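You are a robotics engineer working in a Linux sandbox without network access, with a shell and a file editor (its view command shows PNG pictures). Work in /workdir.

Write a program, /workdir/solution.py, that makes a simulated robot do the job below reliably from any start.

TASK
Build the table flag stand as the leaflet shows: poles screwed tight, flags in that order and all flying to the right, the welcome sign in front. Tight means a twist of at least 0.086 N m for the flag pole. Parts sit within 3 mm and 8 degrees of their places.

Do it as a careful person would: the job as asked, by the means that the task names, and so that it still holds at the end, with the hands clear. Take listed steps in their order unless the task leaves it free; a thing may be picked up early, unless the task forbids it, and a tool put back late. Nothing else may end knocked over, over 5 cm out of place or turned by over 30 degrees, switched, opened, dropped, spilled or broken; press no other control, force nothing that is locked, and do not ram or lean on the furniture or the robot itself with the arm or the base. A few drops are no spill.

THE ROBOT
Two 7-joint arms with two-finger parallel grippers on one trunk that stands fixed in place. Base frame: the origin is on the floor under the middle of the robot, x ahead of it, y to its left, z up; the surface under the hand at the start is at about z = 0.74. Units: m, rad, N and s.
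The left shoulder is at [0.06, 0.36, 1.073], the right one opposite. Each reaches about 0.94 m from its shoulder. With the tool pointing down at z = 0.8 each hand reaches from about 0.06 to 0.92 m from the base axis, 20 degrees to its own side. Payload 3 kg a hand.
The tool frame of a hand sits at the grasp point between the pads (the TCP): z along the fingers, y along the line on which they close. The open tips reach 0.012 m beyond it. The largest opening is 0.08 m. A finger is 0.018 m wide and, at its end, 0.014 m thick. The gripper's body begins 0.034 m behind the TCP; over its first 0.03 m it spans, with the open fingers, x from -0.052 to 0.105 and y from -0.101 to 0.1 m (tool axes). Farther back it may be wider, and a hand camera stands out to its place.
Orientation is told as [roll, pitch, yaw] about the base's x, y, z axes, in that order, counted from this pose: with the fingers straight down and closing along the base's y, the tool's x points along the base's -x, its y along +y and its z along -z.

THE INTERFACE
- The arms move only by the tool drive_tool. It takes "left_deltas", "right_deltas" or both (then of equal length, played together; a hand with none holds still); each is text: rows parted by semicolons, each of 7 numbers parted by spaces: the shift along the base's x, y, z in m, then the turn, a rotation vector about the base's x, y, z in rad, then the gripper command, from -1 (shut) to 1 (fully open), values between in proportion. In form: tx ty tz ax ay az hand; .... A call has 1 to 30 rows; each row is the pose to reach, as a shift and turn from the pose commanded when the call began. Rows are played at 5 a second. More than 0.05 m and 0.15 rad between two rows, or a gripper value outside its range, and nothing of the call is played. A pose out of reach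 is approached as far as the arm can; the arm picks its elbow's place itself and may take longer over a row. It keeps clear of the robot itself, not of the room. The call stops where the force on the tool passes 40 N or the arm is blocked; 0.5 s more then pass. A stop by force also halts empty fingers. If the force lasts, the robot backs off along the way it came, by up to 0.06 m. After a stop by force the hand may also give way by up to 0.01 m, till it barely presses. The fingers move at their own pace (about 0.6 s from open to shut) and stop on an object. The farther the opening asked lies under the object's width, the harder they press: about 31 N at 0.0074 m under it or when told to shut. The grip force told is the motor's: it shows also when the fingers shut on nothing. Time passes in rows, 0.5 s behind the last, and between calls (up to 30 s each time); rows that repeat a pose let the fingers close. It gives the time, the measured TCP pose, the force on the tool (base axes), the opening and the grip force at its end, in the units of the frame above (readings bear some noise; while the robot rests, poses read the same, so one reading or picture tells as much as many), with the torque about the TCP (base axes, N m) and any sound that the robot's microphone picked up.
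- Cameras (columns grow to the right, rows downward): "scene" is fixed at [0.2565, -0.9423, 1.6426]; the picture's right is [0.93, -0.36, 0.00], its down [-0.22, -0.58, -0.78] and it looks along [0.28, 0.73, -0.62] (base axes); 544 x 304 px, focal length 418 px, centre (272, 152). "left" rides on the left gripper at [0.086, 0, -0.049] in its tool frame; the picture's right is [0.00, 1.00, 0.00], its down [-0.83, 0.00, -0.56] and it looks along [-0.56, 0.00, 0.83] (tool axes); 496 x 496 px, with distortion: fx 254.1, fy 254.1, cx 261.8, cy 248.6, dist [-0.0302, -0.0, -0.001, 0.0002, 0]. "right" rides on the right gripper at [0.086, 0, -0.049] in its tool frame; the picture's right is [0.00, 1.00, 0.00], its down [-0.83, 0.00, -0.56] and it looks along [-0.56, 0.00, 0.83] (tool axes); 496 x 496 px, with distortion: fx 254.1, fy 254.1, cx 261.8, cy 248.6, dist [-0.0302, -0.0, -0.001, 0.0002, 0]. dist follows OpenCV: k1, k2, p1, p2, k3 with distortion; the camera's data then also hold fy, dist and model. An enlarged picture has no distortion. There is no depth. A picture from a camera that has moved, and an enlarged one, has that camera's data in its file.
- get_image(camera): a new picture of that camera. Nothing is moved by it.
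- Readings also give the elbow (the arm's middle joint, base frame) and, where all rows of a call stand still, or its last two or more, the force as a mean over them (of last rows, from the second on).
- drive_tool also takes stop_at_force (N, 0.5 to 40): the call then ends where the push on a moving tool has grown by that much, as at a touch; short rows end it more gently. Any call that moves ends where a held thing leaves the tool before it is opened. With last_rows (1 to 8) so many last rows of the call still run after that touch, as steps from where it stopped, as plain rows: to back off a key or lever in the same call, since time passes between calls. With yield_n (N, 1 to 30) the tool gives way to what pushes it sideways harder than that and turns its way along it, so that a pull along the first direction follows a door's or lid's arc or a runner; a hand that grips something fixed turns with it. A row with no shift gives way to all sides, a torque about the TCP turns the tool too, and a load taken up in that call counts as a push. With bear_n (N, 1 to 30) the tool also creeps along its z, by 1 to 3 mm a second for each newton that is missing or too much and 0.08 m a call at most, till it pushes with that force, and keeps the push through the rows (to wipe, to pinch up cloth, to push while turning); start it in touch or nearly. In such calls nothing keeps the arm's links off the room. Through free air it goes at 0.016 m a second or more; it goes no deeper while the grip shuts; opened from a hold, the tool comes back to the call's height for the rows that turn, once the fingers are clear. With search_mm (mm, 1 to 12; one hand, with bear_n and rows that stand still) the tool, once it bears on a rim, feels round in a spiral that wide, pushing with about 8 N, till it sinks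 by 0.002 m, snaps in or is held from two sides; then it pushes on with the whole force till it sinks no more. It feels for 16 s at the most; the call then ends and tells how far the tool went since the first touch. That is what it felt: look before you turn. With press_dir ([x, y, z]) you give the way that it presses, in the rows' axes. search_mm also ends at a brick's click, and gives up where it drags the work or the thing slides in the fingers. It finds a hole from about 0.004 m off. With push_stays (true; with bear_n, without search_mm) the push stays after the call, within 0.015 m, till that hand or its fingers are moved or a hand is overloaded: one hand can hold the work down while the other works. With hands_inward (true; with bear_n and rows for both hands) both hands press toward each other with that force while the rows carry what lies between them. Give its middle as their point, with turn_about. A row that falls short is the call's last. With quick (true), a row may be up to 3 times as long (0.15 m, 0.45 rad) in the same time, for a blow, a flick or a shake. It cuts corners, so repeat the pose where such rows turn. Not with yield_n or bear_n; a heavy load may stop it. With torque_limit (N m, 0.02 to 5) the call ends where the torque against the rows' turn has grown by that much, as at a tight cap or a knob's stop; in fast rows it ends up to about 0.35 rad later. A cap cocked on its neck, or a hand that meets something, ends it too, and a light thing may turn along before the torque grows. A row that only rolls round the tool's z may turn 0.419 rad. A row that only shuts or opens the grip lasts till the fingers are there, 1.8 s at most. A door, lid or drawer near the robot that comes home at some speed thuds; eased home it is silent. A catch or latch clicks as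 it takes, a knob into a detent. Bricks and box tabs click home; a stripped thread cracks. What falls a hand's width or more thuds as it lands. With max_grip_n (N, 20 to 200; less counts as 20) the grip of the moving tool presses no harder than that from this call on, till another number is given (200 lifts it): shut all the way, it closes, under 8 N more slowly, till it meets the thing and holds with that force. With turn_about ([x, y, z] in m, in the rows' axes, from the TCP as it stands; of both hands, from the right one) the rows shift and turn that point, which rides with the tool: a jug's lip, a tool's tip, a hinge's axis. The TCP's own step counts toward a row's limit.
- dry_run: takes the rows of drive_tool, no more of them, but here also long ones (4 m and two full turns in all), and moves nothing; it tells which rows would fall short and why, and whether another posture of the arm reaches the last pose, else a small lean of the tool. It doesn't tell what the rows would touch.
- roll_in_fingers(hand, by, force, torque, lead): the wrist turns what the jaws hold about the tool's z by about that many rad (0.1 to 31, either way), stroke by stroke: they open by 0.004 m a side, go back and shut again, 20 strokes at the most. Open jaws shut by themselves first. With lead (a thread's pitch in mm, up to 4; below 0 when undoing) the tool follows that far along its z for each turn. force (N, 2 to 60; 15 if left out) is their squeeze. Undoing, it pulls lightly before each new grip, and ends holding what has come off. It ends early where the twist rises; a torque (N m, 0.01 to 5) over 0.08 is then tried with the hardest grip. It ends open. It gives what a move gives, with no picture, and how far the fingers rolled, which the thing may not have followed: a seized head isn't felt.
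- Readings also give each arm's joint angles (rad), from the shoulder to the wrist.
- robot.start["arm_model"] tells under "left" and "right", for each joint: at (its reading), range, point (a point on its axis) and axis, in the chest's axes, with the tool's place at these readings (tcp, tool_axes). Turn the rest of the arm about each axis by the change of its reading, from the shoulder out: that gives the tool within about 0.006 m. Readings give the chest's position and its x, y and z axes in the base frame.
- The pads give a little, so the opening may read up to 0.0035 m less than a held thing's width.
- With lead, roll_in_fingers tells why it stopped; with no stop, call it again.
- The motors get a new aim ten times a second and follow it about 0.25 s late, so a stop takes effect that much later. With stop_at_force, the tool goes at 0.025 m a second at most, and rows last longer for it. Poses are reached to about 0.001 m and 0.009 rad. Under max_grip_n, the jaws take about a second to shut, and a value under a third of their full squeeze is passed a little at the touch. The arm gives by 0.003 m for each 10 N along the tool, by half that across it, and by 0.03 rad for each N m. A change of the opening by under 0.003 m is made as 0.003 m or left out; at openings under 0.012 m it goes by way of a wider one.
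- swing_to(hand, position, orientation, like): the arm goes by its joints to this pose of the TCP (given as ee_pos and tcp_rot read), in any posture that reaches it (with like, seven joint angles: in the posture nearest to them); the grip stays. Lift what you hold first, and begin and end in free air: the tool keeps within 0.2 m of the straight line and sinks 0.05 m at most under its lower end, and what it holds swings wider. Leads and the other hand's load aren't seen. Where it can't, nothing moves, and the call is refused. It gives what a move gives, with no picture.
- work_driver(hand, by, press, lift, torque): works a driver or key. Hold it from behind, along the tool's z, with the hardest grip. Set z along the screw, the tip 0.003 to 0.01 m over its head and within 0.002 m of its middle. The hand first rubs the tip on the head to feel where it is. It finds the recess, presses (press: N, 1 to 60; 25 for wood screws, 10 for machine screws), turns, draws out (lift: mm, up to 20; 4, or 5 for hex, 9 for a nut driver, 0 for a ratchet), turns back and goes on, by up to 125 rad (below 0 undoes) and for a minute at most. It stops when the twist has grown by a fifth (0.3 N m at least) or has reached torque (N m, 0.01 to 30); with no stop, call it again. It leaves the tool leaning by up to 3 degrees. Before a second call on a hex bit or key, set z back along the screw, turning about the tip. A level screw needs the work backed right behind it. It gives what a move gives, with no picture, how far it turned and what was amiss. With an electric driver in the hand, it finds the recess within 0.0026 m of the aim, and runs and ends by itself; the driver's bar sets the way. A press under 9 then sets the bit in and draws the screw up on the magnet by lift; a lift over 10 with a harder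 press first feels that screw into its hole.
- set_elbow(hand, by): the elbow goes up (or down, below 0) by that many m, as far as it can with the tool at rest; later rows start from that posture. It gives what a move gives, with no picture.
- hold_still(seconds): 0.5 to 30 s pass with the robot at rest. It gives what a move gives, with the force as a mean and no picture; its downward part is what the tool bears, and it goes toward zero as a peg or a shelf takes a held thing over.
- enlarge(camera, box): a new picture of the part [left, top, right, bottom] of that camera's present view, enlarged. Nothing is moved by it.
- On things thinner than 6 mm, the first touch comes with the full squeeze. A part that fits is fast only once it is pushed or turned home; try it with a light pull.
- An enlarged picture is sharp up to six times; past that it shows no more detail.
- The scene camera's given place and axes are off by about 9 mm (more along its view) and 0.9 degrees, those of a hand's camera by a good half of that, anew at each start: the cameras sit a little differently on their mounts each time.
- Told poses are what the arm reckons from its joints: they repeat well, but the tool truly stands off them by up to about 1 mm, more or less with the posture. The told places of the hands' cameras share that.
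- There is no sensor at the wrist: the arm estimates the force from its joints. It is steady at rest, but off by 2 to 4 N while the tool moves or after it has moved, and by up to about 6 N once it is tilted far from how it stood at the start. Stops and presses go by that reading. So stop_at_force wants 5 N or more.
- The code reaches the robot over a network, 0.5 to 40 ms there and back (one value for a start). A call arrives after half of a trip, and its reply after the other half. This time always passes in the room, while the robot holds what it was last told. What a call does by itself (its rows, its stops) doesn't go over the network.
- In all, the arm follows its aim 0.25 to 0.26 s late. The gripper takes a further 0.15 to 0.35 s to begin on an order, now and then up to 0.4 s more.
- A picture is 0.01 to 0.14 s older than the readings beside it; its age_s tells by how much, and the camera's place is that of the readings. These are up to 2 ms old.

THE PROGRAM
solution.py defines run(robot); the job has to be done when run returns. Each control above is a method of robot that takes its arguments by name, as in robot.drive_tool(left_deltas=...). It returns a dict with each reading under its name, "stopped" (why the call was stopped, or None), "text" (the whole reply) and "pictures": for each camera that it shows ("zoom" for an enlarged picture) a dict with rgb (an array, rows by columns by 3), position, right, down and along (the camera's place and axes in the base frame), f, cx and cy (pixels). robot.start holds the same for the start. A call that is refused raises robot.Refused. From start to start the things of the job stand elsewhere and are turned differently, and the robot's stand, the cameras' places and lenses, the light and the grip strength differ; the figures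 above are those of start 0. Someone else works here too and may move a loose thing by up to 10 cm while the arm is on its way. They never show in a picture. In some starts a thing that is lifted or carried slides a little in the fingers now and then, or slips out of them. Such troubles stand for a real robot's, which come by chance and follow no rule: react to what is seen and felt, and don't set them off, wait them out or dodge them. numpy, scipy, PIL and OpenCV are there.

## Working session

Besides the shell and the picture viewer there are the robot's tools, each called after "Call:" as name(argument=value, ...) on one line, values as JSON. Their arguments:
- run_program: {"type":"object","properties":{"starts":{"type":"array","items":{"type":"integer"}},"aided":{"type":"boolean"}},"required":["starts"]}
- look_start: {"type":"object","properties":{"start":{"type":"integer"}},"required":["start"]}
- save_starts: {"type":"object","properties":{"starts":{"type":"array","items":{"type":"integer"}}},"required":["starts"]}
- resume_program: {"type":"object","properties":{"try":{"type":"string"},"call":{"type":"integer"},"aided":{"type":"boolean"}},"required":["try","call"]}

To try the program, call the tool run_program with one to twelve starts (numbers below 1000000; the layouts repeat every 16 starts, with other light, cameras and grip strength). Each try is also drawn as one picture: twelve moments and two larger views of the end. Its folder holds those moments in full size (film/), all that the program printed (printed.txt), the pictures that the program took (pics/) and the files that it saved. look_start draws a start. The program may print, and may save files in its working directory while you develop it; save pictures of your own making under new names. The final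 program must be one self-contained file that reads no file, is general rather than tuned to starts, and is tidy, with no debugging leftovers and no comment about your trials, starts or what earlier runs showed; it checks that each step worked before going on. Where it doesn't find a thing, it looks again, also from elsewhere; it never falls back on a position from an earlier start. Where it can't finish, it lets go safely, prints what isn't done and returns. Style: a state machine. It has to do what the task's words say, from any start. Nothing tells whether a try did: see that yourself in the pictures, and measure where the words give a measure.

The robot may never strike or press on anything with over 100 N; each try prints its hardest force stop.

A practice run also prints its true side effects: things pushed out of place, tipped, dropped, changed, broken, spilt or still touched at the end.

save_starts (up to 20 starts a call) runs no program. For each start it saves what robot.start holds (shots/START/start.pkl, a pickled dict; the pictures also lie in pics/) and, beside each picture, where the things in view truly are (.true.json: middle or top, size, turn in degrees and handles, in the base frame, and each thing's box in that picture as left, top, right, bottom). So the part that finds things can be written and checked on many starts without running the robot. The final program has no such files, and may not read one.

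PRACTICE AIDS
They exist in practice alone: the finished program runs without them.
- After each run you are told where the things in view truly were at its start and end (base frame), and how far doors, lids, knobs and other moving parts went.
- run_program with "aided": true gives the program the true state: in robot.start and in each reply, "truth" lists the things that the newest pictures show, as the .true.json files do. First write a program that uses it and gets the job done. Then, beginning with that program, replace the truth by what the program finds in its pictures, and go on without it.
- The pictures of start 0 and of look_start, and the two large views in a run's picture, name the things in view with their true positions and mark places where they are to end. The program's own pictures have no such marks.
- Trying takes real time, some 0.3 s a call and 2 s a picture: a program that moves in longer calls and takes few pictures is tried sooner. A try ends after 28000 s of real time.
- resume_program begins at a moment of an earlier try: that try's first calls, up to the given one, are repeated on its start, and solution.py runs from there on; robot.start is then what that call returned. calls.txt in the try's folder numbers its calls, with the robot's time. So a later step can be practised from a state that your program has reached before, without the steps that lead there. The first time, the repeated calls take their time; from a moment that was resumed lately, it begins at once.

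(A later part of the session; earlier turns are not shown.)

```bash
cd /workdir; cat src/e_arm.py src/f_room.py src/g_scene.py
```

```text
# ------------------------------------------------------------------ the arms

UPPER_ARM, FOREARM, HAND_LENGTH = 0.327, 0.393, 0.207


class Trouble(Exception):
    """A step did not go as it should; the job looks again and has another try."""


class Arm:
    """One arm with its gripper and its camera.  Its poses are told in the frame that the camera sees."""

    TRAVEL, NEAR, GENTLE, CREEP = 40 * MM, 15 * MM, 4 * MM, 1 * MM      # lengths of a row
    OPEN = 0.08

    def __init__(self, robot, name):
        self.robot, self.name = robot, name
        self.side = 1 if name == "left" else -1
        self.shoulder = np.array([0.06, 0.36 * self.side, 1.073])
        self.camera = Camera()
        self.skew = np.zeros(6)     # from the told pose of the tool to the one that its camera is told at
        self.asked = self.OPEN      # the opening last asked for
        self.loaded = False         # whether a part should be in the fingers
        self.shunned = []           # poses at which something has gone wrong
        self.reply = robot.start

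    def reading(self, key):
        return np.array(self.reply[f"{self.name}_{key}"], float)

    @property
    def told(self):
        roll, pitch, yaw = self.reading("tcp_rot")
        return Pose(self.reading("ee_pos"), tool_frame(yaw, pitch, roll))

    @property
    def pose(self):
        told = self.told
        return Pose(told.p + self.skew[:3], turn(self.skew[3:]) @ told.R).raised(self.camera.lift)

    @property
    def opening(self):
        return float(self.reading("opening"))

    def holds(self):
        return self.asked == 0 and self.opening > 0.15 * MM

    # -------- reach

    def azimuth(self, point):
        return math.atan2(point[1] - self.shoulder[1], point[0] - self.shoulder[0])

    def twist(self, pose):
        """A pose's tilt (a rotation vector) and how far its last joint is from the middle of its range."""
        axis = np.cross(-UP, pose.R[:, 2])
        tilt = axis / (np.linalg.norm(axis) + 1e-12) * math.acos(np.clip(-pose.R[2, 2], -1, 1))
        yaw = Pose(pose.p, turn(-tilt) @ pose.R).yaw
        return tilt, wrap(yaw - self.azimuth(pose.p) + self.side * math.pi / 4)

    def twisted(self, point, tilt, twist):
        return Pose(point, turn(tilt) @ tool_frame(twist + self.azimuth(point) - self.side * math.pi / 4))

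    def wrist(self, pose, forearm=None):
        """The wrist's centre; it lies beside the tool's axis, on the side that the forearm comes from."""
        along = pose.R[:, 2]
        flange = pose.p - HAND_LENGTH * along
        back = self.shoulder - flange if forearm is None else forearm
        return flange + 0.088 * unit(back - (back @ along) * along)

    def posture(self, pose):
        """The wrist, the forearm's axis from there, and the elbow, when the elbow is as high as it can be."""
        wrist = self.wrist(pose)
        for _ in range(2):
            way, length = unit(self.shoulder - wrist), np.linalg.norm(self.shoulder - wrist)
            out = unit(UP - way[2] * way)
            angle = math.acos(min(1.0, (FOREARM ** 2 + length ** 2 - UPPER_ARM ** 2) / (2 * FOREARM * length)))
            forearm = math.cos(angle + 0.212) * way + math.sin(angle + 0.212) * out
            wrist = self.wrist(pose, forearm)
        return wrist, forearm, wrist + FOREARM * (math.cos(angle) * way + math.sin(angle) * out)

    def wrung(self, pose, most=1.5):
        """How far the last joint is from the middle of its range; a lean to the side adds to the twist, by so much at most."""
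        twist, forearm = self.twist(pose)[1], self.posture(pose)[1] @ pose.R
        return abs(twist + np.clip(wrap(math.atan2(forearm[1], forearm[0]) + self.side * math.pi / 4 - twist), -most, most))

    def forearm_roll(self, pose):
        """How far the forearm has to roll, so that the wrist bends toward a pose that leans far."""
        wrist, forearm, _ = self.posture(pose)
        inward, bend = (unit(np.cross(forearm, way) + 1e-9) for way in (self.shoulder - wrist, pose.R[:, 2]))
        return math.acos(np.clip(inward @ bend, -1, 1))

    def joints(self, pose):
        """The joint angles that give an upright pose, with the elbow as high as it can be."""
        wrist, forearm, elbow = self.posture(pose)
        heading = self.azimuth(wrist)
        ahead = yawed(heading)[:, 0]
        lean = math.atan2((elbow - self.shoulder) @ ahead, elbow[2] - self.shoulder[2]) - 0.255
        slope = math.atan2(forearm[2], -forearm @ ahead)
        return [-self.side * heading, lean, 0.0, math.pi / 2 + slope - lean, 0.0, math.pi / 2 - slope,
                self.side * self.twist(pose)[1] - math.pi / 4]

    def slack(self, pose):
        """How much farther the arm could stretch at this pose."""
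        return 0.712 - np.linalg.norm(self.wrist(pose) - self.shoulder)

    def pulled_in(self, pose):
        """The pose, moved level toward the shoulder as far as it takes to reach it with ease."""
        inward = unit(at_height(self.shoulder - pose.p, 0))
        for _ in range(60):
            if self.slack(pose) > 4 * MM:
                break
            pose = pose.shifted(5 * MM * inward)
        return pose

    def upright(self, pose):
        return self.pulled_in(self.twisted(pose.p, np.zeros(3), self.twist(pose)[1]))

    # -------- moving

    def call(self, control, **arguments):
        """Uses one of the robot's controls; returns why it was stopped, or None."""
        self.reply = control(**arguments)
        signs = {"leant on": "it touched something", "out of reach": "it fell short"}
        stop = self.reply["stopped"] or next((why for sign, why in signs.items() if sign in self.reply["text"]), None)
        if self.loaded and (not self.holds() or "left the tool" in (stop or "")):
            raise Trouble(f"the part has slipped out of the {self.name} hand")
        return stop

    def line(self, start, goal, step):
        """The poses of the rows along a straight line, turning the way that the last joint can."""
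        (tilt, twist), (last_tilt, last_twist) = self.twist(start), self.twist(goal)
        first_yaw, last_yaw = twist + self.azimuth(start.p), last_twist + self.azimuth(goal.p)
        angle = abs(last_yaw - first_yaw) + np.linalg.norm(last_tilt - tilt)
        count = max(1, math.ceil(np.linalg.norm(goal.p - start.p) / step - 1e-6), math.ceil(angle / 0.13))
        poses = []
        for share in np.arange(1, count + 1) / count:
            point = start.p + share * (goal.p - start.p)
            poses.append(self.twisted(point, tilt + share * (last_tilt - tilt),
                                      first_yaw + share * (last_yaw - first_yaw) - self.azimuth(point)))
        return poses

    def rows(self, start, poses):
        grip = 2 * self.asked / self.OPEN - 1
        return "; ".join(" ".join(f"{value:.6f}" for value in (*(pose.p - start.p), *turn_of(pose.R @ start.R.T), grip))
                         for pose in poses)

    def play(self, poses, **options):
        """Drives through the poses; returns why it was stopped, or None."""
        start = self.pose
        for first in range(0, len(poses), 22):
            batch = poses[first:first + 22]
            stop = self.call(self.robot.drive_tool, **{f"{self.name}_deltas": self.rows(start, batch)}, **options)
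            if stop:
                return stop
            start = batch[-1]
        return None

    def follow(self, poses, **options):
        """Drives through poses that should be free."""
        goal = poses[-1]
        stop = self.play(poses + [goal], **options)
        if not stop and 2.5 * MM < np.linalg.norm(self.pose.p - goal.p) < 25 * MM:
            stop = self.play(self.line(self.pose, goal, self.NEAR) + [goal], **options)
        if stop or np.linalg.norm(self.pose.p - goal.p) > 5 * MM:
            raise Trouble(f"the {self.name} arm did not arrive ({stop or 'it fell short'})")

    def move(self, goal, step=NEAR, **options):
        self.follow(self.line(self.pose, goal, step), **options)

    def settle(self, goal, within=0.4 * MM, point=(0, 0, 0)):
        """Corrects what the last move has left at a point of the tool; by halves, since small moves overshoot."""
        for _ in range(4):
            pose = self.pose
            angle = turn_of(goal.R @ pose.R.T)
            if np.linalg.norm((goal(point) - pose(point)) * (1, 1, 0.5)) < within and np.linalg.norm(angle) < 0.008:
                return
            self.move(Pose(pose.p + 0.6 * (goal.p - pose.p), turn(0.6 * angle) @ pose.R))

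    def feel(self, shift, step=CREEP, force=7):
        """Goes straight on until the tool touches something; returns whether it did."""
        start = self.pose
        stop = self.play(self.line(start, start.shifted(shift), step), stop_at_force=force)
        if stop and "force on the tool" not in stop:
            raise Trouble(f"the {self.name} arm was held up ({stop})")
        return stop is not None

    def jaws(self, opening):
        self.asked = opening
        return self.play([self.pose] * 5)

    def swing_to(self, goal):
        """Goes by the joints to an upright pose in free air.  This also undoes the drift of the elbow."""
        stop = self.call(self.robot.swing_to, hand=self.name, position=goal.p.tolist(),
                         orientation=[0.0, 0.0, goal.yaw], like=self.joints(goal))
        if stop:
            raise Trouble(f"the {self.name} arm did not arrive ({stop})")

    def can_follow(self, poses):
        """Asks the robot whether it could drive along these poses."""
        spots = poses[::-math.ceil(len(poses) / 30)][::-1]
        answer = self.robot.dry_run(**{f"{self.name}_deltas": self.rows(self.pose, spots)})
        return not answer.get(f"{self.name} hand would fall short")

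    # -------- looking

    def picture(self, box):
        picture = self.robot.enlarge(camera=self.name, box=[round(edge) for edge in box])["pictures"]["zoom"]
        view = View(picture, self.camera, self.opening)
        tool, told = view.told @ MOUNT.inverse(), self.told
        self.skew = np.r_[tool.p - told.p, turn_of(tool.R @ told.R.T)]
        return view

    def look(self, points, margin):
        """A picture of some points and what lies within the margin round them."""
        seen = (self.pose @ MOUNT).nudged(self.camera.mend).inverse()(np.atleast_2d(points))
        depth = np.maximum(seen[:, 2:], 0.02)
        pixels, rim = 254 * seen[:, :2] / depth + (262, 249), 254 * margin / depth
        low, high = (pixels - rim).min(0), (pixels + rim).max(0)
        half = np.clip((high - low).max() / 2, 42, 247)
        middle = np.clip((low + high) / 2, half, 495 - half)
        return self.picture([*(middle - half), *(middle + half)])


# ------------------------------------------------------------------ keeping clear

def skin(shape, spacing=6 * MM):
    """Points all over a shape's surface."""
    points = []
    for piece in shape:
        for corners in piece[ConvexHull(piece, qhull_options="QJ").simplices]:
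            count = math.ceil(np.linalg.norm(corners - np.roll(corners, 1, 0), axis=1).max() / spacing * 1.5)
            shares = np.array([(i, j, count - i - j) for i in range(count + 1) for j in range(count + 1 - i)]) / count
            points.append(shares @ corners)
    points = np.concatenate(points)
    points = points[np.argsort(-points[:, 2])]
    return points[np.unique(np.floor(points / spacing), axis=0, return_index=True)[1]]


BODY_BOXES = MM * np.array([[(-24, -101, -70), (24, 101, -34)], [(-31, -102, -135), (31, 102, -70)],
                            [(-52, -18, -90), (-20, 18, -41)], [(24, -9, -100), (75, 9, -55)],
                            [(70, -17, -88), (108, 17, -40)]])


def finger_boxes(opening):
    inner = opening / 2 / MM
    boxes = np.array([[(-9, inner, -12), (9, inner + 14, 12)], [(-11, inner, -34), (11, inner + 26, -12)]])
    return MM * np.concatenate([boxes, np.sort(boxes * (1, -1, 1), axis=1)])


def hand_boxes(opening):
    return np.concatenate([finger_boxes(opening), BODY_BOXES])


def box_pieces(boxes):
    return [brick(*box.T / MM) for box in boxes]


def box_gap(pose, boxes, points=np.zeros((0, 3)), floor=TABLE):
    """The least distance from boxes in the tool's frame to the points and to the floor."""
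    own = pose.inverse()(points)
    gap = min(np.linalg.norm(own - np.clip(own, low, high), axis=1).min(initial=1.0) for low, high in boxes)
    return min(gap, pose.p[2] + (boxes * pose.R[2]).min(1).sum(1).min() - floor)


def link_gap(arm, pose, points):
    """The least distance from the wrist and the forearm to the points."""
    wrist, forearm, elbow = arm.posture(pose)
    along = pose.R[:, 2]
    flange, fork = pose.p - HAND_LENGTH * along, wrist + 0.19 * forearm
    inward = arm.side * np.cross(unit(wrist - flange), along)
    rods = [(flange + 0.07 * along, flange - 0.04 * along, 0.048), (flange, wrist, 0.052), (fork, elbow, 0.062),
            (wrist + 0.082 * inward, fork + 0.035 * inward, 0.05), (wrist + 0.03 * inward, fork, 0.04)]
    gaps = []
    for a, b, radius in rods:
        share = np.clip((points - a) @ (b - a) / ((b - a) @ (b - a)), 0, 1)
        gaps.append(np.linalg.norm(points - a - share[:, None] * (b - a), axis=1).min(initial=1.0) - radius)
    return min(gaps)


def effort(arm, poses, opening, points):
    """How awkward it is for an arm to take these poses among the points: the worst one counts, inf if it can't."""
    worst = 0.0
    twists = [arm.twist(pose) for pose in poses]
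    slacks = [arm.slack(pose) for pose in poses]
    if min(slacks) < 0 or max(slacks) > 0.45 or max(abs(twist) for _, twist in twists) > 2.5:
        return math.inf
    for pose, (tilt, twist), slack in zip(poses, twists, slacks):
        near = points[np.linalg.norm(points - pose.p, axis=1) < 0.2]
        fingers = box_gap(pose, finger_boxes(opening), near)
        if fingers < 0.5 * MM:
            return math.inf
        links = link_gap(arm, pose, points[points[:, 2] > TABLE + 0.05])
        body = min(box_gap(pose, BODY_BOXES, near), links / 2 - 4 * MM)     # the arm picks its posture itself
        twist = max(abs(twist), arm.wrung(pose))
        if body < 3 * MM or twist > 2.6:
            return math.inf
        worst = max(worst, 3 * math.exp(-body / 0.012) + math.exp(-fingers / 0.005) + math.exp(-slack / 0.012)
                    + 0.04 * twist ** 2 + np.linalg.norm(tilt))
    return worst + sum(1.5 for pose in arm.shunned if flat_distance(pose.p, poses[0].p) < 0.07
                       and np.linalg.norm(turn_of(pose.R.T @ poses[0].R)) < 0.45)


# ------------------------------------------------------------------ what stands where

SHAPES = {"base": BASE, "block": BLOCK, "rack": RACK, "stud": STUD, "peg": PEG,
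          "rosette": ROSETTE, "pole": POLE, "flag": FLAG, "finial": FINIAL, "sign": SIGN}
FIXTURES = ("base", "block", "rack")
STEPS = ("rosette", "pole", "flag", "finial", "sign")      # in the leaflet's order
ROUND = ("rosette", "pole", "finial")
SKINS = {kind: skin(shape, (10 if kind in FIXTURES else 6) * MM) for kind, shape in SHAPES.items()}

# Heights over the base's top: where a part's foot ends up, and the top of what it goes onto.
FINIAL_DEPTH = 12 * MM
SEATS = {"stud": 0.0, "rosette": 0.0, "pole": ROSETTE_HEIGHT, "flag": ROSETTE_HEIGHT + SHOULDER_HEIGHT,
         "finial": ROSETTE_HEIGHT + POLE_LENGTH - FINIAL_DEPTH}
ENTRIES = {"rosette": STUD_HEIGHT, "pole": STUD_HEIGHT, "flag": ROSETTE_HEIGHT + POLE_LENGTH,
           "finial": ROSETTE_HEIGHT + POLE_LENGTH}
POSTS = range(len(STUD_PLACES))
SLOT_POST = len(STUD_PLACES)


class Thing:
    """Something on the table, with the pose that it was last seen in."""

    def __init__(self, kind, pose, colour=None, post=None):
        self.kind, self.pose, self.colour = kind, pose, colour
        self.post = post        # once it is mounted: the number of its stud from the left, or SLOT_POST
        self.fetched = False    # whether it has been brought nearer
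        self.done = False       # whether it has been found to sit as it should
        self.spun = 0.0         # how far a pole has been spun on its thread
        self.mends = 0          # how often it has been taken hold of again on its post
        self.pushes = 0         # how often it has been pushed since it fell
        self.doubts = 0         # how often in a row it has been missed at its pose

    @property
    def shape(self):
        return SHAPES[self.kind]

    @property
    def pieces(self):
        return [self.pose(piece) for piece in self.shape]

    @property
    def points(self):
        return self.pose(SKINS[self.kind])

    @property
    def corners(self):
        return np.concatenate(self.pieces)

    @property
    def top(self):
        return self.corners[:, 2].max()

    @property
    def standing(self):
        return self.pose.R[2, 2] > 0.99

    def covers(self, points):
        """Whether points lie over a fixture."""
        own = self.pose.inverse()(points)[..., :2]
        return np.all((own > self.shape[0].min(0)[:2]) & (own < self.shape[0].max(0)[:2]), axis=-1)

    @property
    def feature(self):
        """What sets it off from its background."""
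        return likeness(FLAG_TINTS[self.colour]) if self.colour else steel if self.kind == "sign" else brass

    @property
    def golden(self):
        return self.kind in ("stud", "rosette", "pole", "finial") or self.colour == "yellow"


class Scene:
    def __init__(self):
        self.things = []
        self.clutter = np.zeros((0, 3))
        self.wall = np.zeros((0, 3))

    def find(self, kind, post=None):
        return next((thing for thing in self.things if (thing.kind, thing.post) == (kind, post)), None)

    def loose(self, *kinds):
        return [thing for thing in self.things if thing.kind in kinds and thing.post is None]

    def at_hand(self, *kinds):
        """The loose parts that are known to stand upright."""
        return [part for part in self.loose(*kinds) if part.standing and not part.doubts]

    def fallen(self):
        return [part for part in self.loose(*STEPS) if not part.standing and not part.doubts]

    def mounted(self, kind):
        return [thing for thing in self.things if thing.kind == kind and thing.post is not None]

    def on_post(self, post):
        return [thing for thing in self.things if thing.post == post]

    def shift_post(self, post, shift):
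        """Moves a post with all that is on it, and lays the base under the posts anew."""
        for thing in self.on_post(post):
            thing.pose = thing.pose.shifted(at_height(shift, 0))
        studs = np.array([self.find("stud", post).pose.p for post in POSTS])
        along = STUD_PLACES[:, 0] @ studs
        axes = yawed(math.atan2(along[1], along[0]))
        self.find("base").pose = Pose(studs.mean(0) - axes @ STUD_PLACES.mean(0), axes)

    def move_fixture(self, fixture, pose):
        """Moves a base, block or rack with all that stands on it."""
        shift = pose @ fixture.pose.inverse()
        for thing in [thing for thing in self.things if thing.kind not in FIXTURES and fixture.covers(thing.pose.p)] + [fixture]:
            thing.pose, thing.doubts = shift @ thing.pose, 0

    def empty_posts(self, kind):
        return [post for post in ([SLOT_POST] if kind == "sign" else POSTS) if not self.find(kind, post)]

    def posts_for(self, part):
        """The empty posts that a part may go to, from the right."""
        return [post for post in self.empty_posts(part.kind)[::-1] if part.kind != "flag" or FLAG_ORDER[post] == part.colour]

    def post_under(self, part):
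        """The empty post that a part stands on or over, if any."""
        return next((post for post in self.posts_for(part) if part.kind == self.step and part.pose.R[2, 2] > 0.9
                     and flat_distance(part.pose.p, self.seat(part.kind, post).p) < 4 * MM), None)

    def grounded(self, part):
        """A part's pose, set onto the floor if it stands near one; a pole over the block is in a hole, which hides its foot."""
        block, place = self.find("block"), part.pose.p
        if part.kind == "pole" and part.standing and block.covers(place):
            return Pose(at_height(min(block.pose(BLOCK_HOLES), key=lambda hole: flat_distance(hole, place)), BLOCK_FLOOR))
        gap = self.floor(place) - place[2]
        return part.pose.raised(gap) if part.standing and abs(gap) < 7 * MM else part.pose

    def peg_under(self, part):
        return next((peg for peg in self.loose("peg") if part.standing and flat_distance(part.pose.p, peg.pose.p) < 6 * MM), None)

    @property
    def step(self):
        """The kind of part whose turn it is; None when all are done."""
        return next((kind for kind in STEPS if self.empty_posts(kind) or not all(part.done for part in self.mounted(kind))), None)

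    def seat(self, kind, post):
        """The pose that a part is to end in."""
        if kind == "sign":
            return self.slot.raised(-SLOT_DEPTH)
        return Pose(at_height(self.find("stud", post).pose.p, BASE_TOP + SEATS[kind]), self.find("base").pose.R)

    def floor(self, point):
        """The height of the table or the fixture that is under a point."""
        return max([TABLE] + [fixture.top for fixture in self.loose(*FIXTURES) if fixture.covers(point)])

    def laid(self, kind, pose):
        """A part as it would rest on what is under its middle."""
        part = Thing(kind, pose)
        return Thing(kind, pose.raised(self.floor(part.points.mean(0)) - part.corners[:, 2].min()))

    @property
    def slot(self):
        return self.find("base").pose @ Pose(SLOT_PLACE)

    def points(self, *left_out):
        return np.concatenate([self.clutter, self.wall] + [thing.points for thing in self.things if thing not in left_out])

    def points_later(self, thing):
        """The points that will be there once the poles stand on the base and it is this thing's turn."""
        stand = [self.seat(kind, post)(SKINS[kind]) for kind in ("pole", "flag", "finial") for post in POSTS]
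        return np.concatenate([self.points(thing, *self.loose(*STEPS[:STEPS.index(thing.kind)]))] + stand)
```

```bash
cd /workdir; cat src/g_search.py; sed -n 1,260p src/h_plan.py
```

```text
# ------------------------------------------------------------------ parts that have gone astray

FLOORS = TABLE + MM * np.array([0, 6, 16, 30])      # the table, and the fixtures' tops, holes and slots
HALF_TURNS = [turn(math.pi * axis) for axis in np.eye(3)]
SEARCH_RADIUS = {"rosette": 0.05, "pole": 0.17, "flag": 0.09, "finial": 0.05, "sign": 0.10}

# What is printed on both faces of the flat parts: the pen's width and its strokes, in mm from the face's middle.
# The waves on the blue flag look the same upside down.
PRINTS = {"yellow": (9, [[(x, -10), (x, top)] for x, top in ((-13, -7), (0, 2), (13, 11))]),
          "red": (3, [[(x, 16), (x + 11, 0), (x, -16)] for x in (-19, -6, 8)]),
          "green": (13, [[dot, dot] for dot in ((0, 10), (-10, -8), (10, -8))]),
          "blue": (1, [[(-24, 0), (24, 0)]]),
          "sign": (10, [[(-38, 5), (38, 5)]])}


def membership(thing, scale):
    """A function of the tints that is 1 on a thing and 0 elsewhere, for pictures with so many pixels per metre."""
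    def is_flag(a, b, light):
        return ramp(np.hypot(a - FLAG_TINTS[thing.colour][0], b - FLAG_TINTS[thing.colour][1]), 0.55, 0.35)

    def is_metal(a, b, light):
        return is_brass(a, b, light) * ramp(b - a, 0.2, 0.4)

    def is_sign(a, b, light):
        """Lying, it is brighter than the table; standing, only its top edge and its print show."""
        levels = np.uint8(np.clip(128 + 80 * light, 0, 255))
        grey = ramp(np.hypot(a, 0.7 * b), 0.16, 0.08)
        return np.maximum(is_paper(a, b, light), grey * ramp(cv2.absdiff(levels, cv2.medianBlur(levels, size)), 6.0, 14.0))

    size = 2 * round(6 * MM * scale) + 1
    member = is_flag if thing.colour else is_sign if thing.kind == "sign" else is_metal
    gap = cv2.getStructuringElement(cv2.MORPH_ELLIPSE, (3, 3) if thing.kind in ROUND else (size, size))
    return lambda *tints: cv2.morphologyEx(np.float32(member(*tints)), cv2.MORPH_CLOSE, gap)


def sightings(survey, thing, clutter):
    """The places where a survey shows a part's colour, the likeliest first."""
    member, radius = membership(thing, 750), SEARCH_RADIUS[thing.kind]
    score = np.max([survey.over_ring(survey.level(TABLE + height, member)[0], 0, 6 * MM if thing.kind in ROUND else 15 * MM)
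                    for height in MM * np.array([6, 20, 36, 52])], 0)
    cells = np.dstack([survey.x, survey.y])
    score *= ramp(KDTree(clutter[:, :2]).query(cells, distance_upper_bound=0.03)[0], -0.01, 0.03)
    score /= 1 + (np.linalg.norm(cells - thing.pose.p[:2], axis=2) / 0.25) ** 2
    places = []
    for _ in range(3):
        places.append(survey.peak(score)[0])
        score[survey.within(places[-1], radius)] = 0
    if all(flat_distance(place, thing.pose.p) > radius / 2 for place in places):
        places.insert(int(thing.kind != "sign"), at_height(thing.pose.p, TABLE))     # a standing sign hardly shows
    return places


@functools.cache
def probes(kind):
    """The middle of a part, and from there some points inside it and some just round its outline."""
    corners = np.concatenate(SHAPES[kind])
    axes = [np.arange(low - 7 * MM, high + 7 * MM, 1.5 * MM) for low, high in zip(corners.min(0), corners.max(0))]
    if kind not in ROUND:
        axes[1] = [0.0]
    grid = np.random.default_rng(0).permutation(np.stack(np.meshgrid(*axes), -1).reshape(-1, 3))
    depth = np.min([(np.c_[grid, np.ones(len(grid))] @ ConvexHull(piece).equations.T).max(1) for piece in SHAPES[kind]], 0)
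    middle = grid[depth < 0].mean(0)
    return middle, grid[depth < 0][:90] - middle, grid[np.abs(depth - 4.5 * MM) < 2 * MM][:90] - middle


class Patches:
    """The patches of a part's colour that the known pieces leave in some pictures of a place."""

    def __init__(self, views, thing, place, known):
        self.views, self.thing, self.place, self.maps = views, thing, place, []
        for view in views:
            clear = 1 - np.float32(cv2.dilate(view.cover(known + view.hand_pieces()), np.ones((5, 5), np.uint8)))
            member = membership(thing, view.scale(place))(*view.tints())
            self.maps.append(cv2.GaussianBlur(np.dstack([member * clear, clear]), (0, 0), 1.2 * MM * view.scale(place)))
        self.middle, self.inner, self.outer = probes(thing.kind)

    def at(self, points):
        """In what share of the pictures that show them the points have the part's colour."""
        sums = sum(cv2.remap(maps, np.float32(np.clip(view.project(points), -9, 999)), None, cv2.INTER_LINEAR)
                   for view, maps in zip(self.views, self.maps))
        return sums[..., 0] / np.maximum(sums[..., 1], len(self.views) / 2)

    def match(self, centres, axes):
        """How well the part would fill a patch, for a stack of poses of its middle; it has to rest on something."""
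        points = centres[:, None] + np.r_[self.inner, self.outer] @ axes.transpose(0, 2, 1)
        inside, outside = np.split(self.at(points), [len(self.inner)], axis=1)
        lowest = points[:, :len(self.inner), 2].min(1) - TABLE
        return inside.mean(1) - 0.6 * outside.mean(1) - 20 * np.abs(lowest - np.clip(lowest, 0, 0.04))

    def best_pose(self):
        """Tries many poses at random, and improves fewer and fewer of the best in ever smaller steps."""
        rng, radius = np.random.default_rng(0), SEARCH_RADIUS[self.thing.kind]
        extent = np.linalg.norm(self.inner, axis=1).max()
        cells = at_height(self.place, TABLE) + rng.uniform((-radius, -radius, 0), (radius, radius, 0.11), (600, 500, 3))
        weights = self.at(cells).ravel().astype(float) ** 8 + 1e-12
        centres = rng.choice(cells.reshape(-1, 3), 8000, p=weights / weights.sum())
        axes = Rotation.from_quat(rng.normal(size=(8000, 4))).as_matrix()
        scores = self.match(centres, axes)
        for count, step in ((500, 0.25), (250, 0.15), (100, 0.08), (40, 0.04), (20, 0.02)):
            best = np.argsort(-scores)[:count]
            centres, axes, scores = centres[best], axes[best], scores[best]
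            for _ in range(16):
                moves = step * rng.normal(size=(count, 6)) * rng.uniform(0, 1, (count, 6)) ** 2
                turned = axes @ Rotation.from_rotvec(2 * moves[:, 3:]).as_matrix()
                shifted = centres + extent * np.einsum("nij,nj->ni", turned, moves[:, :3])
                values = self.match(shifted, turned)
                better = values > scores
                centres[better], axes[better], scores[better] = shifted[better], turned[better], values[better]
        return Pose(centres[scores.argmax()], axes[scores.argmax()]) @ Pose(-self.middle)


def overturned(thing, pose, half_turn):
    """A pose turned end over end, so that the thing fills nearly the same room."""
    corners = np.concatenate(thing.shape)
    middle = (corners.min(0) + corners.max(0)) / 2
    return pose @ Pose(middle, half_turn) @ Pose(-middle)


def legibility(views, thing, pose):
    """How much better a flat part's print reads in this pose than upside down, from -1 to 1."""
    width, strokes = PRINTS[thing.colour or thing.kind]
    half = np.array([34, 22] if thing.colour else [52, 13])
    template = np.zeros(2 * half[::-1] + 1, np.float32)
    cv2.polylines(template, [np.int32(stroke) + half for stroke in strokes], False, 1.0, width)
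    middle, thickness = thing.shape[-1].mean(0), np.ptp(thing.shape[-1][:, 1])
    x, z = MM * np.array(np.meshgrid(*(np.arange(-n - 3, n + 4) for n in half)))
    margins, weights = [], []
    for view in views:
        facing = -unit(pose.inverse()(view.eye.p) - middle)[1]
        pixels = view.project(pose(middle + np.sign(facing) * np.dstack([x, 0 * x - thickness / 2, z * np.sign(facing)])))
        light = cv2.remap(view.tints()[2], np.float32(pixels), None, cv2.INTER_LINEAR, borderMode=cv2.BORDER_REPLICATE)
        ink = np.abs(light - np.median(light, axis=1, keepdims=True))
        right, wrong = (cv2.matchTemplate(ink, np.ascontiguousarray(way), cv2.TM_CCOEFF_NORMED).max()
                        for way in (template, template[::-1, ::-1]))
        margins.append(right - wrong)
        weights.append(facing ** 2 * max(right, wrong, 0.01) ** 2)
    return np.dot(margins, weights) / (sum(weights) + 0.02)


def right_way_up(views, thing, pose):
    """Of the two poses that a flat part's outline allows, the one its print speaks for, else the one nearer to its last."""
    other, corners = overturned(thing, pose, HALF_TURNS[0]), np.concatenate(thing.shape)
    near, far = (np.linalg.norm(it(corners) - thing.pose(corners), axis=1).mean() for it in (pose, other))
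    return pose if legibility(views, thing, pose) + 0.04 * np.sign(far - near) > 0 else other


def at_rest(thing, pose):
    """A measured pose, made upright and set onto a floor if it is nearly so."""
    corners = np.concatenate(thing.shape)
    if thing.kind == "rosette" and pose.R[2, 2] < 0:      # its two faces can't be told apart
        pose = overturned(thing, pose, HALF_TURNS[0])
    if pose.R[2, 2] > math.cos(0.14):
        top = corners[:, 2].max() * UP
        pose = Pose(pose(top) - top, yawed(pose.yaw))
    gap = min(FLOORS - pose(corners)[:, 2].min(), key=abs)
    return pose.raised(gap) if abs(gap) < 3 * MM or pose(corners)[:, 2].min() < TABLE else pose


def locate(views, thing, place, known):
    """The pose of a part near a place, in whatever attitude; None if the pictures don't show it."""
    patches = Patches(views, thing, place, known)
    rough = patches.best_pose()
    guesses, shape = [rough, overturned(thing, rough, HALF_TURNS[0 if thing.kind in ROUND else 2])], thing.shape
    spread = (3, 3, 3, 100, 100, 0 if thing.kind in ROUND else 100)
    if thing.kind == "sign":
        guesses = [rough if rough.R[2, 2] > 0 else overturned(thing, rough, HALF_TURNS[0])]
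        if rough.lean < 0.6:
            shape, spread = SIGN_EDGE, (3, 3, 3, 0, 50, 50)
    fits = [(guess, 0.0) for guess in guesses]
    for reach in (5 * MM, 2 * MM):
        fits = [fit(views, shape, pose, thing.feature, spread, reach, known, Pose(np.concatenate(shape).mean(0)))
                for pose, _ in fits]
    pose, quality = max(fits, key=lambda found: found[1])
    if quality < 0.65 or patches.match(pose(patches.middle)[None], pose.R[None])[0] < 0.39:
        return None
    return at_rest(thing, pose if thing.kind in ROUND else right_way_up(views, thing, pose))


# ------------------------------------------------------------------ planning
# A grip is the pose of the tool in the frame of the part that it holds.

YAWS = np.radians(np.arange(0, 360, 15))
WIDE = {"rosette": 50 * MM, "pole": 26 * MM, "flag": 24 * MM, "finial": 32 * MM, "sign": 14 * MM}
CRUISE = TABLE + 0.26       # whatever is above this height passes over everything
SHUT_TIPS = skin([brick((-9, 9), (-14, 14), (-12, 12))], 2 * MM)
EASY = 2.0                  # an effort below this leaves room to spare


def grip_for(kind, yaw=0.0, pitch=0.0, along=0.0):
    tips = 12 * MM * math.cos(pitch) + 9 * MM * abs(math.sin(pitch))
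    height = {"rosette": tips + 2 * MM, "pole": POLE_LENGTH - 16 * MM, "flag": FLAG_HEIGHT - 9 * MM,
              "finial": BALL_HEIGHT, "sign": SIGN_HEIGHT - 1 * MM}[kind]
    return Pose([along, 0, height], tool_frame(yaw, pitch))


def fitting_grips(kind):
    """The upright grips in which a part can be fitted."""
    return [grip_for(kind, yaw) for yaw in ((0,) if kind in ROUND else (0, math.pi))]


def fetching_grips(kind):
    """Grips that only serve to bring a part nearer: leaning ones, and those off the middle of a flat part."""
    pitches = np.radians([0, 15, 25, 35, 45, -15, -25])
    if kind in ROUND:
        return [grip_for(kind, 0, pitch) for pitch in pitches]
    offsets = (0, 0.03, 0.05, 0.07) if kind == "flag" else (0, 0.02, 0.04, -0.02, -0.04)
    return [grip_for(kind, *way).raised(4 * MM) for way in itertools.product((0, math.pi), pitches, offsets)]


def deepened(grip):
    """A grip on a plate at several depths, each after the effort of what it lacks; a deep one bears a slide."""
    return [(40 * (0.018 - depth), grip.raised(-depth)) for depth in MM * np.array([18, 12, 6, 0])]


def holds(kind, pose, grip):
    """The poses in which the tool can hold a part that has this pose; a round part may be turned."""
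    return [spun(pose, yaw) @ grip for yaw in (YAWS if kind in ROUND else (0,))]


def overhead(arm, pose, hang):
    """Where the tool cruises above a pose, with something that hangs this far below it."""
    return arm.pulled_in(Pose(at_height(pose.p, max(pose.p[2], CRUISE + hang)), pose.R))


def column(arm, pose, rise=0.05, hang=0.06):
    """Some of the poses on the way down to a pose, whose last part is plumb."""
    low = pose.raised(rise)
    way = overhead(arm, low, hang).p - low.p
    return [pose, pose.raised(rise / 2), low] + [low.shifted(share * way) for share in (0.2, 0.45, 0.7)]


def cheapest(rated, nothing=(math.inf, None)):
    return min(rated, key=lambda item: item[0], default=nothing)


def easiest(arm, poses, opening, points, rise=0.05):
    """Of some poses of the tool, the one that is easiest to come down to, after its effort."""
    return cheapest((effort(arm, column(arm, pose, rise), opening, points), pose) for pose in poses if arm.slack(pose) > 0)


def withdrawn(pose, distance):
    """A leaning tool's pose, drawn back on the level."""
    return pose.shifted(-distance * unit(at_height(pose.R[:, 2], 0)))


def pushing(flag_pose, axes, lever_arm, gap):
    """The pose in which the tips of shut fingers leave a gap to the back of a flag's panel, at its top."""
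    tips = SHUT_TIPS @ axes.T @ flag_pose.R
    height = -9 * MM - tips[:, 2].min()
    return Pose(flag_pose([lever_arm, gap - tips[tips[:, 2] + height < 2 * MM, 1].min(), FLAG_HEIGHT + height]), axes)


def backed(pose, distance):
    """A tool's pose, drawn back along its fingers."""
    return pose @ Pose([0, 0, -distance])


# The flags leave no room for an upright hand over the slot.  So the sign goes into the slot's mouth
# leaning to the front, and the finger that it then rests on raises it until it drops in.
SIGN_LEAN = math.radians(44)
LEANING_SIGN = Pose([0, 1.6 * MM, -1.5 * MM], turn([SIGN_LEAN, 0, 0]))


def righting(slot, grip):
    """The poses in which the front one of the open fingers raises the leaning sign."""
    tip = np.array([0, -math.copysign(WIDE["sign"] / 2, grip.R[1, 1]), 12 * MM])
    poses = []
    for share in np.linspace(0, 1, 19):
        sign = slot @ Pose(LEANING_SIGN.p * (1, 1 - share, 1), turn([(1 - share) * SIGN_LEAN, 0, 0]))
        axes = slot.R @ turn([SIGN_LEAN + share * math.radians(9), 0, 0]) @ grip.R
        poses.append(Pose(sign([grip.p[0], -1.5 * MM, (23 + 5 * math.sqrt(share)) * MM]) - axes @ tip, axes))
    return poses


# A part that has fallen over is pinched wherever there is room.  Mostly the other hand then has to take it over.
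PINCH_ROOM = 10 * MM        # by how much the fingers open wider than the part
HEAVINESS = {"pole": 25.0, "sign": 10.0}    # the effort for each metre that a part's middle lies beside its grip
SHUT_FINGERS = skin(box_pieces(finger_boxes(0.0)), 3 * MM)
FINE_SKINS = {kind: skin(SHAPES[kind], 2.5 * MM) for kind in STEPS}


def pinches(thing):
    """Where a part can be pinched: a point, the line on which the fingers close, and its width there (mm)."""
    _, through, along = np.eye(3)
    if thing.kind == "flag":
        return ([((0, 0, z), through, 11.3) for z in (9, 28, 47)] + [((x, 0, 28), along, 56) for x in (0, 5)]
                + [((x, 0, z), through, 1.4) for x, z in ((30, 8), (55, 8), (30, 48), (55, 48), *itertools.product((77, 86), (8, 28, 48)))])
    if thing.kind == "sign":
        return [((x, 0, z), line, width) for x in (-48, -25, 0, 25, 48)
                for z, line, width in ((7, through, 3), (18, along, 36), (29, through, 3))]
    rings = {"rosette": [(5, 34)], "finial": [(1.5, 13.2), (22.8, 16)],
             "pole": [(15, 16), (45, 11.8), (60, 11.8), (75, 11.8), (90, 11.8), (105, 11.8), (169, 5.6)]}
    level = math.atan2(thing.pose.R[2, 1], thing.pose.R[2, 0])
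    return [((0, 0, z), yawed(level + angle) @ through, width)
            for z, width in rings[thing.kind] for angle in (0, 0.3, -0.3, 0.8, -0.8, 1.57)]


def pinching_grips(thing, points):
    """Grips on a part as it lies, as deep as the points round it allow, each with the part's width and the depth it lacks."""
    down, points = -thing.pose.R[2], points[np.linalg.norm(points - thing.points.mean(0), axis=1) < 0.17]
    for (point, line, width), angle in itertools.product(pinches(thing), np.radians([0, 12, -12, 25, -25, 38, -38, 50, -50])):
        along = turn(angle * line) @ unit(down - (down @ line) * line + 1e-9)
        if along @ down < 0.55:
            continue
        for lack in MM * np.array([0, 3, 6, 8] + [10.5] * (thing.kind == "sign")):
            grip = backed(Pose(MM * np.array(point), np.c_[np.cross(line, along), line, along]), lack)
            if box_gap(thing.pose @ backed(grip, 1.5 * MM), finger_boxes(width * MM + PINCH_ROOM), points) > 0.5 * MM:
                if box_gap(grip, finger_boxes((width + 1.6) * MM), FINE_SKINS[thing.kind], -1) > 0:
                    yield from ((spun(grip, yaw), width * MM, lack) for yaw in (0, math.pi))
                break


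def lever(kind, pose, grip):
    """The effort of holding a part in a pose against its weight."""
    return HEAVINESS.get(kind, 3.0) * flat_distance(pose(probes(kind)[0]), pose(grip.p))


def stands(grip):
    """Whether a part can be stood on the table in this grip."""
    return grip.R[2, 2] < -0.67 and box_gap(grip, hand_boxes(0.03), floor=0.0) > 0.8 * MM


def plumb(grip):
    """Whether a part can be fitted in this grip."""
    return grip.R[2, 2] < -0.99 and np.linalg.norm(grip.p[:2]) < 5 * MM


def taking_grips(kind, grip, width, room):
    """The grips in which a second hand can take over a part with so much room to spare, after their effort."""
    hand, rated = grip(skin(box_pieces(hand_boxes(width + PINCH_ROOM)) + box_pieces(finger_boxes(width)))), []
    for take, rise in itertools.product(fitting_grips(kind) + fetching_grips(kind), (0, 6 * MM * (kind == "finial"))):
        for pose in holds(kind, ORIGIN, backed(take, rise)):
            if -0.87 < pose.R[:, 2] @ grip.R[:, 2] < 0.65:
                gap = min(box_gap(backed(pose, back), hand_boxes(WIDE[kind]), hand, -1) for back in (0, 0.02, 0.05))
                if gap > room:
                    rated.append((2 * math.exp(-gap / 0.008) + 0.7 * (not plumb(take)) + pose.lean / 2 + 10 * abs(take.p[0]), pose))
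    return sorted(rated, key=lambda item: item[0])


def flattened(thing):
    """A fallen part's pose, turned about its middle until it lies flat."""
    up, middle = thing.pose.R[2], probes(thing.kind)[0]
    flat = unit(up * ((1, 1, 0) if thing.kind in ROUND else (0, 1, 0)) + 1e-9)
    axis = np.cross(flat, up)
    return thing.pose @ Pose(middle, turn(axis * math.atan2(np.linalg.norm(axis), flat @ up) / (np.linalg.norm(axis) + 1e-9))) @ Pose(-middle)


def footprint_depth(corners, points):
    """How far points lie inside the outline that some corners have, seen from above."""
    return -(np.c_[points[:, :2], np.ones(len(points))] @ ConvexHull(corners[:, :2]).equations.T).max(1)


def approach(arm, pose):
    """Some of the poses on the way to a pose, whose last part is along the fingers."""
    return [backed(pose, back) for back in (1.5 * MM, 0.015, 0.035)] + column(arm, backed(pose, 0.06), 0.0)[2:]


def push_starts(thing, ahead):
    """Poses in which shut fingers stand just behind a fallen part that they are to push, the plainest first."""
    middle, aside = thing.points.mean(0), np.cross(UP, ahead)
    leans = [np.zeros(3)] + [lean * yawed(heading) @ ahead for lean in (0.4, 0.75) for heading in YAWS[::3]]
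    for lean, offset, height in itertools.product(leans, MM * np.array([0, 8, -8]), TABLE + MM * np.array([1, 17.5, 31.5, 45])):
        lane = thing.points[(np.abs((thing.points - middle) @ aside - offset) < 8 * MM) & (thing.points[:, 2] > height + MM)]
        for yaw in YAWS[::6] if len(lane) else ():
            axes = turn(lean) @ tool_frame(math.atan2(ahead[1], ahead[0]) + yaw)
            fingers = SHUT_FINGERS @ axes.T
            level = height - fingers[:, 2].min()
            reach = (fingers[fingers[:, 2] + level < lane[:, 2].max() + 3 * MM] @ ahead).max()
            back = ((lane - middle) @ ahead).min() - reach - 5 * MM
            yield Pose(at_height(middle + offset * aside + back * ahead, level), axes)


def meetings(giver, grip, take):
    """Poses of a part between the arms in which the two hands that hold it lean toward each other."""
    axis = np.cross(grip.R[:, 2], take.R[:, 2])
    axis, angle = unit(axis), math.acos(grip.R[:, 2] @ take.R[:, 2])
    for z, x, y, share, heading in itertools.product((0.89, 0.98), (0.45, 0.52, 0.4, 0.6), (0, 0.12, -0.12),
                                                     (0.5, 0.75), (1.57, 1.1, 2.0)):
        down, ahead = turn(share * angle * axis) @ grip.R[:, 2], yawed(-giver.side * heading)[:, 0]
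        axes = np.c_[np.cross(ahead, -UP), ahead, -UP] @ np.array([axis, np.cross(down, axis), down])
        yield Pose([x, y, z], axes) @ Pose(-(grip.p + take.p) / 2)


# How a part is to be taken.  It goes to its post, or only nearer if that is None;
# swing tells how far a flag has to be pushed round on its peg first.  For a fallen part,
# width tells how wide it is at the grasp, or end where the tool is to push it to.
Plan = collections.namedtuple("Plan", "cost arm thing grasp post swing width end", defaults=[None] * 7)
NO_PLAN = Plan(math.inf)


class Planner:
    def __init__(self, scene, arms):
        self.scene, self.arms = scene, arms

    def grasp(self, arm, thing, grip, points):
        """The easiest pose of the tool for taking a part, after its effort."""
        poses = holds(thing.kind, thing.pose, grip)
        for other in self.scene.fallen():       # it must not get between the fingers
            poses = [pose for pose in poses if box_gap(pose, finger_boxes(0.0), other.points) > MM]
        return easiest(arm, poses, WIDE[thing.kind], points if thing.kind in ROUND else np.r_[points, thing.points])

    def delivery(self, arm, kind, grip, post, part=None):
        """The easiest pose of the tool with a part just over its seat, after its effort."""
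        if kind == "sign":
            points = self.scene.points_later(part)
            leaning, poses = self.scene.slot @ LEANING_SIGN @ grip, righting(self.scene.slot, grip)
            cost = max(effort(arm, [leaning] + column(arm, backed(leaning, 0.06)), 3 * MM, points),
                       effort(arm, poses[::6] + column(arm, backed(poses[-1], 0.06)), WIDE[kind], points))
            return cost / 3, leaning
        points = self.scene.points(part, *self.scene.on_post(post))
        poses = holds(kind, self.scene.seat(kind, post).raised(3 * MM), grip)
        return easiest(arm, poses, WIDE[kind], points, ENTRIES[kind] - SEATS[kind] + 20 * MM)

    def carry(self, arm, thing, grip, goal):
        """A way to a pose on which a held part, which could fall, stays as low as the things near it allow; None if it has no room."""
        points, track = self.scene.points(thing), arm.line(arm.pose, goal, 0.025)
        near = KDTree([pose.p[:2] for pose in [arm.pose] + track]).query(points[:, :2])[0] < 0.12 + abs(grip.p[0])
        hang = max(pose.p[2] - (pose @ grip.inverse())(SKINS[thing.kind])[:, 2].min() for pose in track)
        lowest = max(points[near, 2].max(initial=TABLE) + hang + 0.025, arm.pose.p[2], goal.p[2])
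        for level in np.arange(lowest, CRUISE + hang, 0.04):
            first, last = (arm.pulled_in(Pose(at_height(pose.p, level), pose.R)) for pose in (arm.pose, goal))
            across = arm.line(first, last, 0.025)
            if effort(arm, across[1:-1:2] or across, arm.opening, points) < 1.5 * EASY:
                return arm.line(arm.pose, first, 0.025) + across + arm.line(last, goal, 0.025)
        return None

    def direct(self, things, post):
        """The best plan to take one of some like parts straight to a post."""
        plans, kind = [], things[0].kind
        for arm, grip in itertools.product(self.arms, fitting_grips(kind)):
            delivery = self.delivery(arm, kind, grip, post, things[0] if len(things) == 1 else None)[0]
            for thing in things if delivery < math.inf else ():
                cost, grasp = self.grasp(arm, thing, grip, self.scene.points(thing))
                # Parts far to the right go first, while there are posts that the right arm reaches.
                first = 4 * (thing.pose.p[1] - min(other.pose.p[1] for other in things)) if kind != "pole" else 0.0
                plans.append(Plan(cost + delivery + min(first, 1.5), arm, thing, grasp, post))
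```

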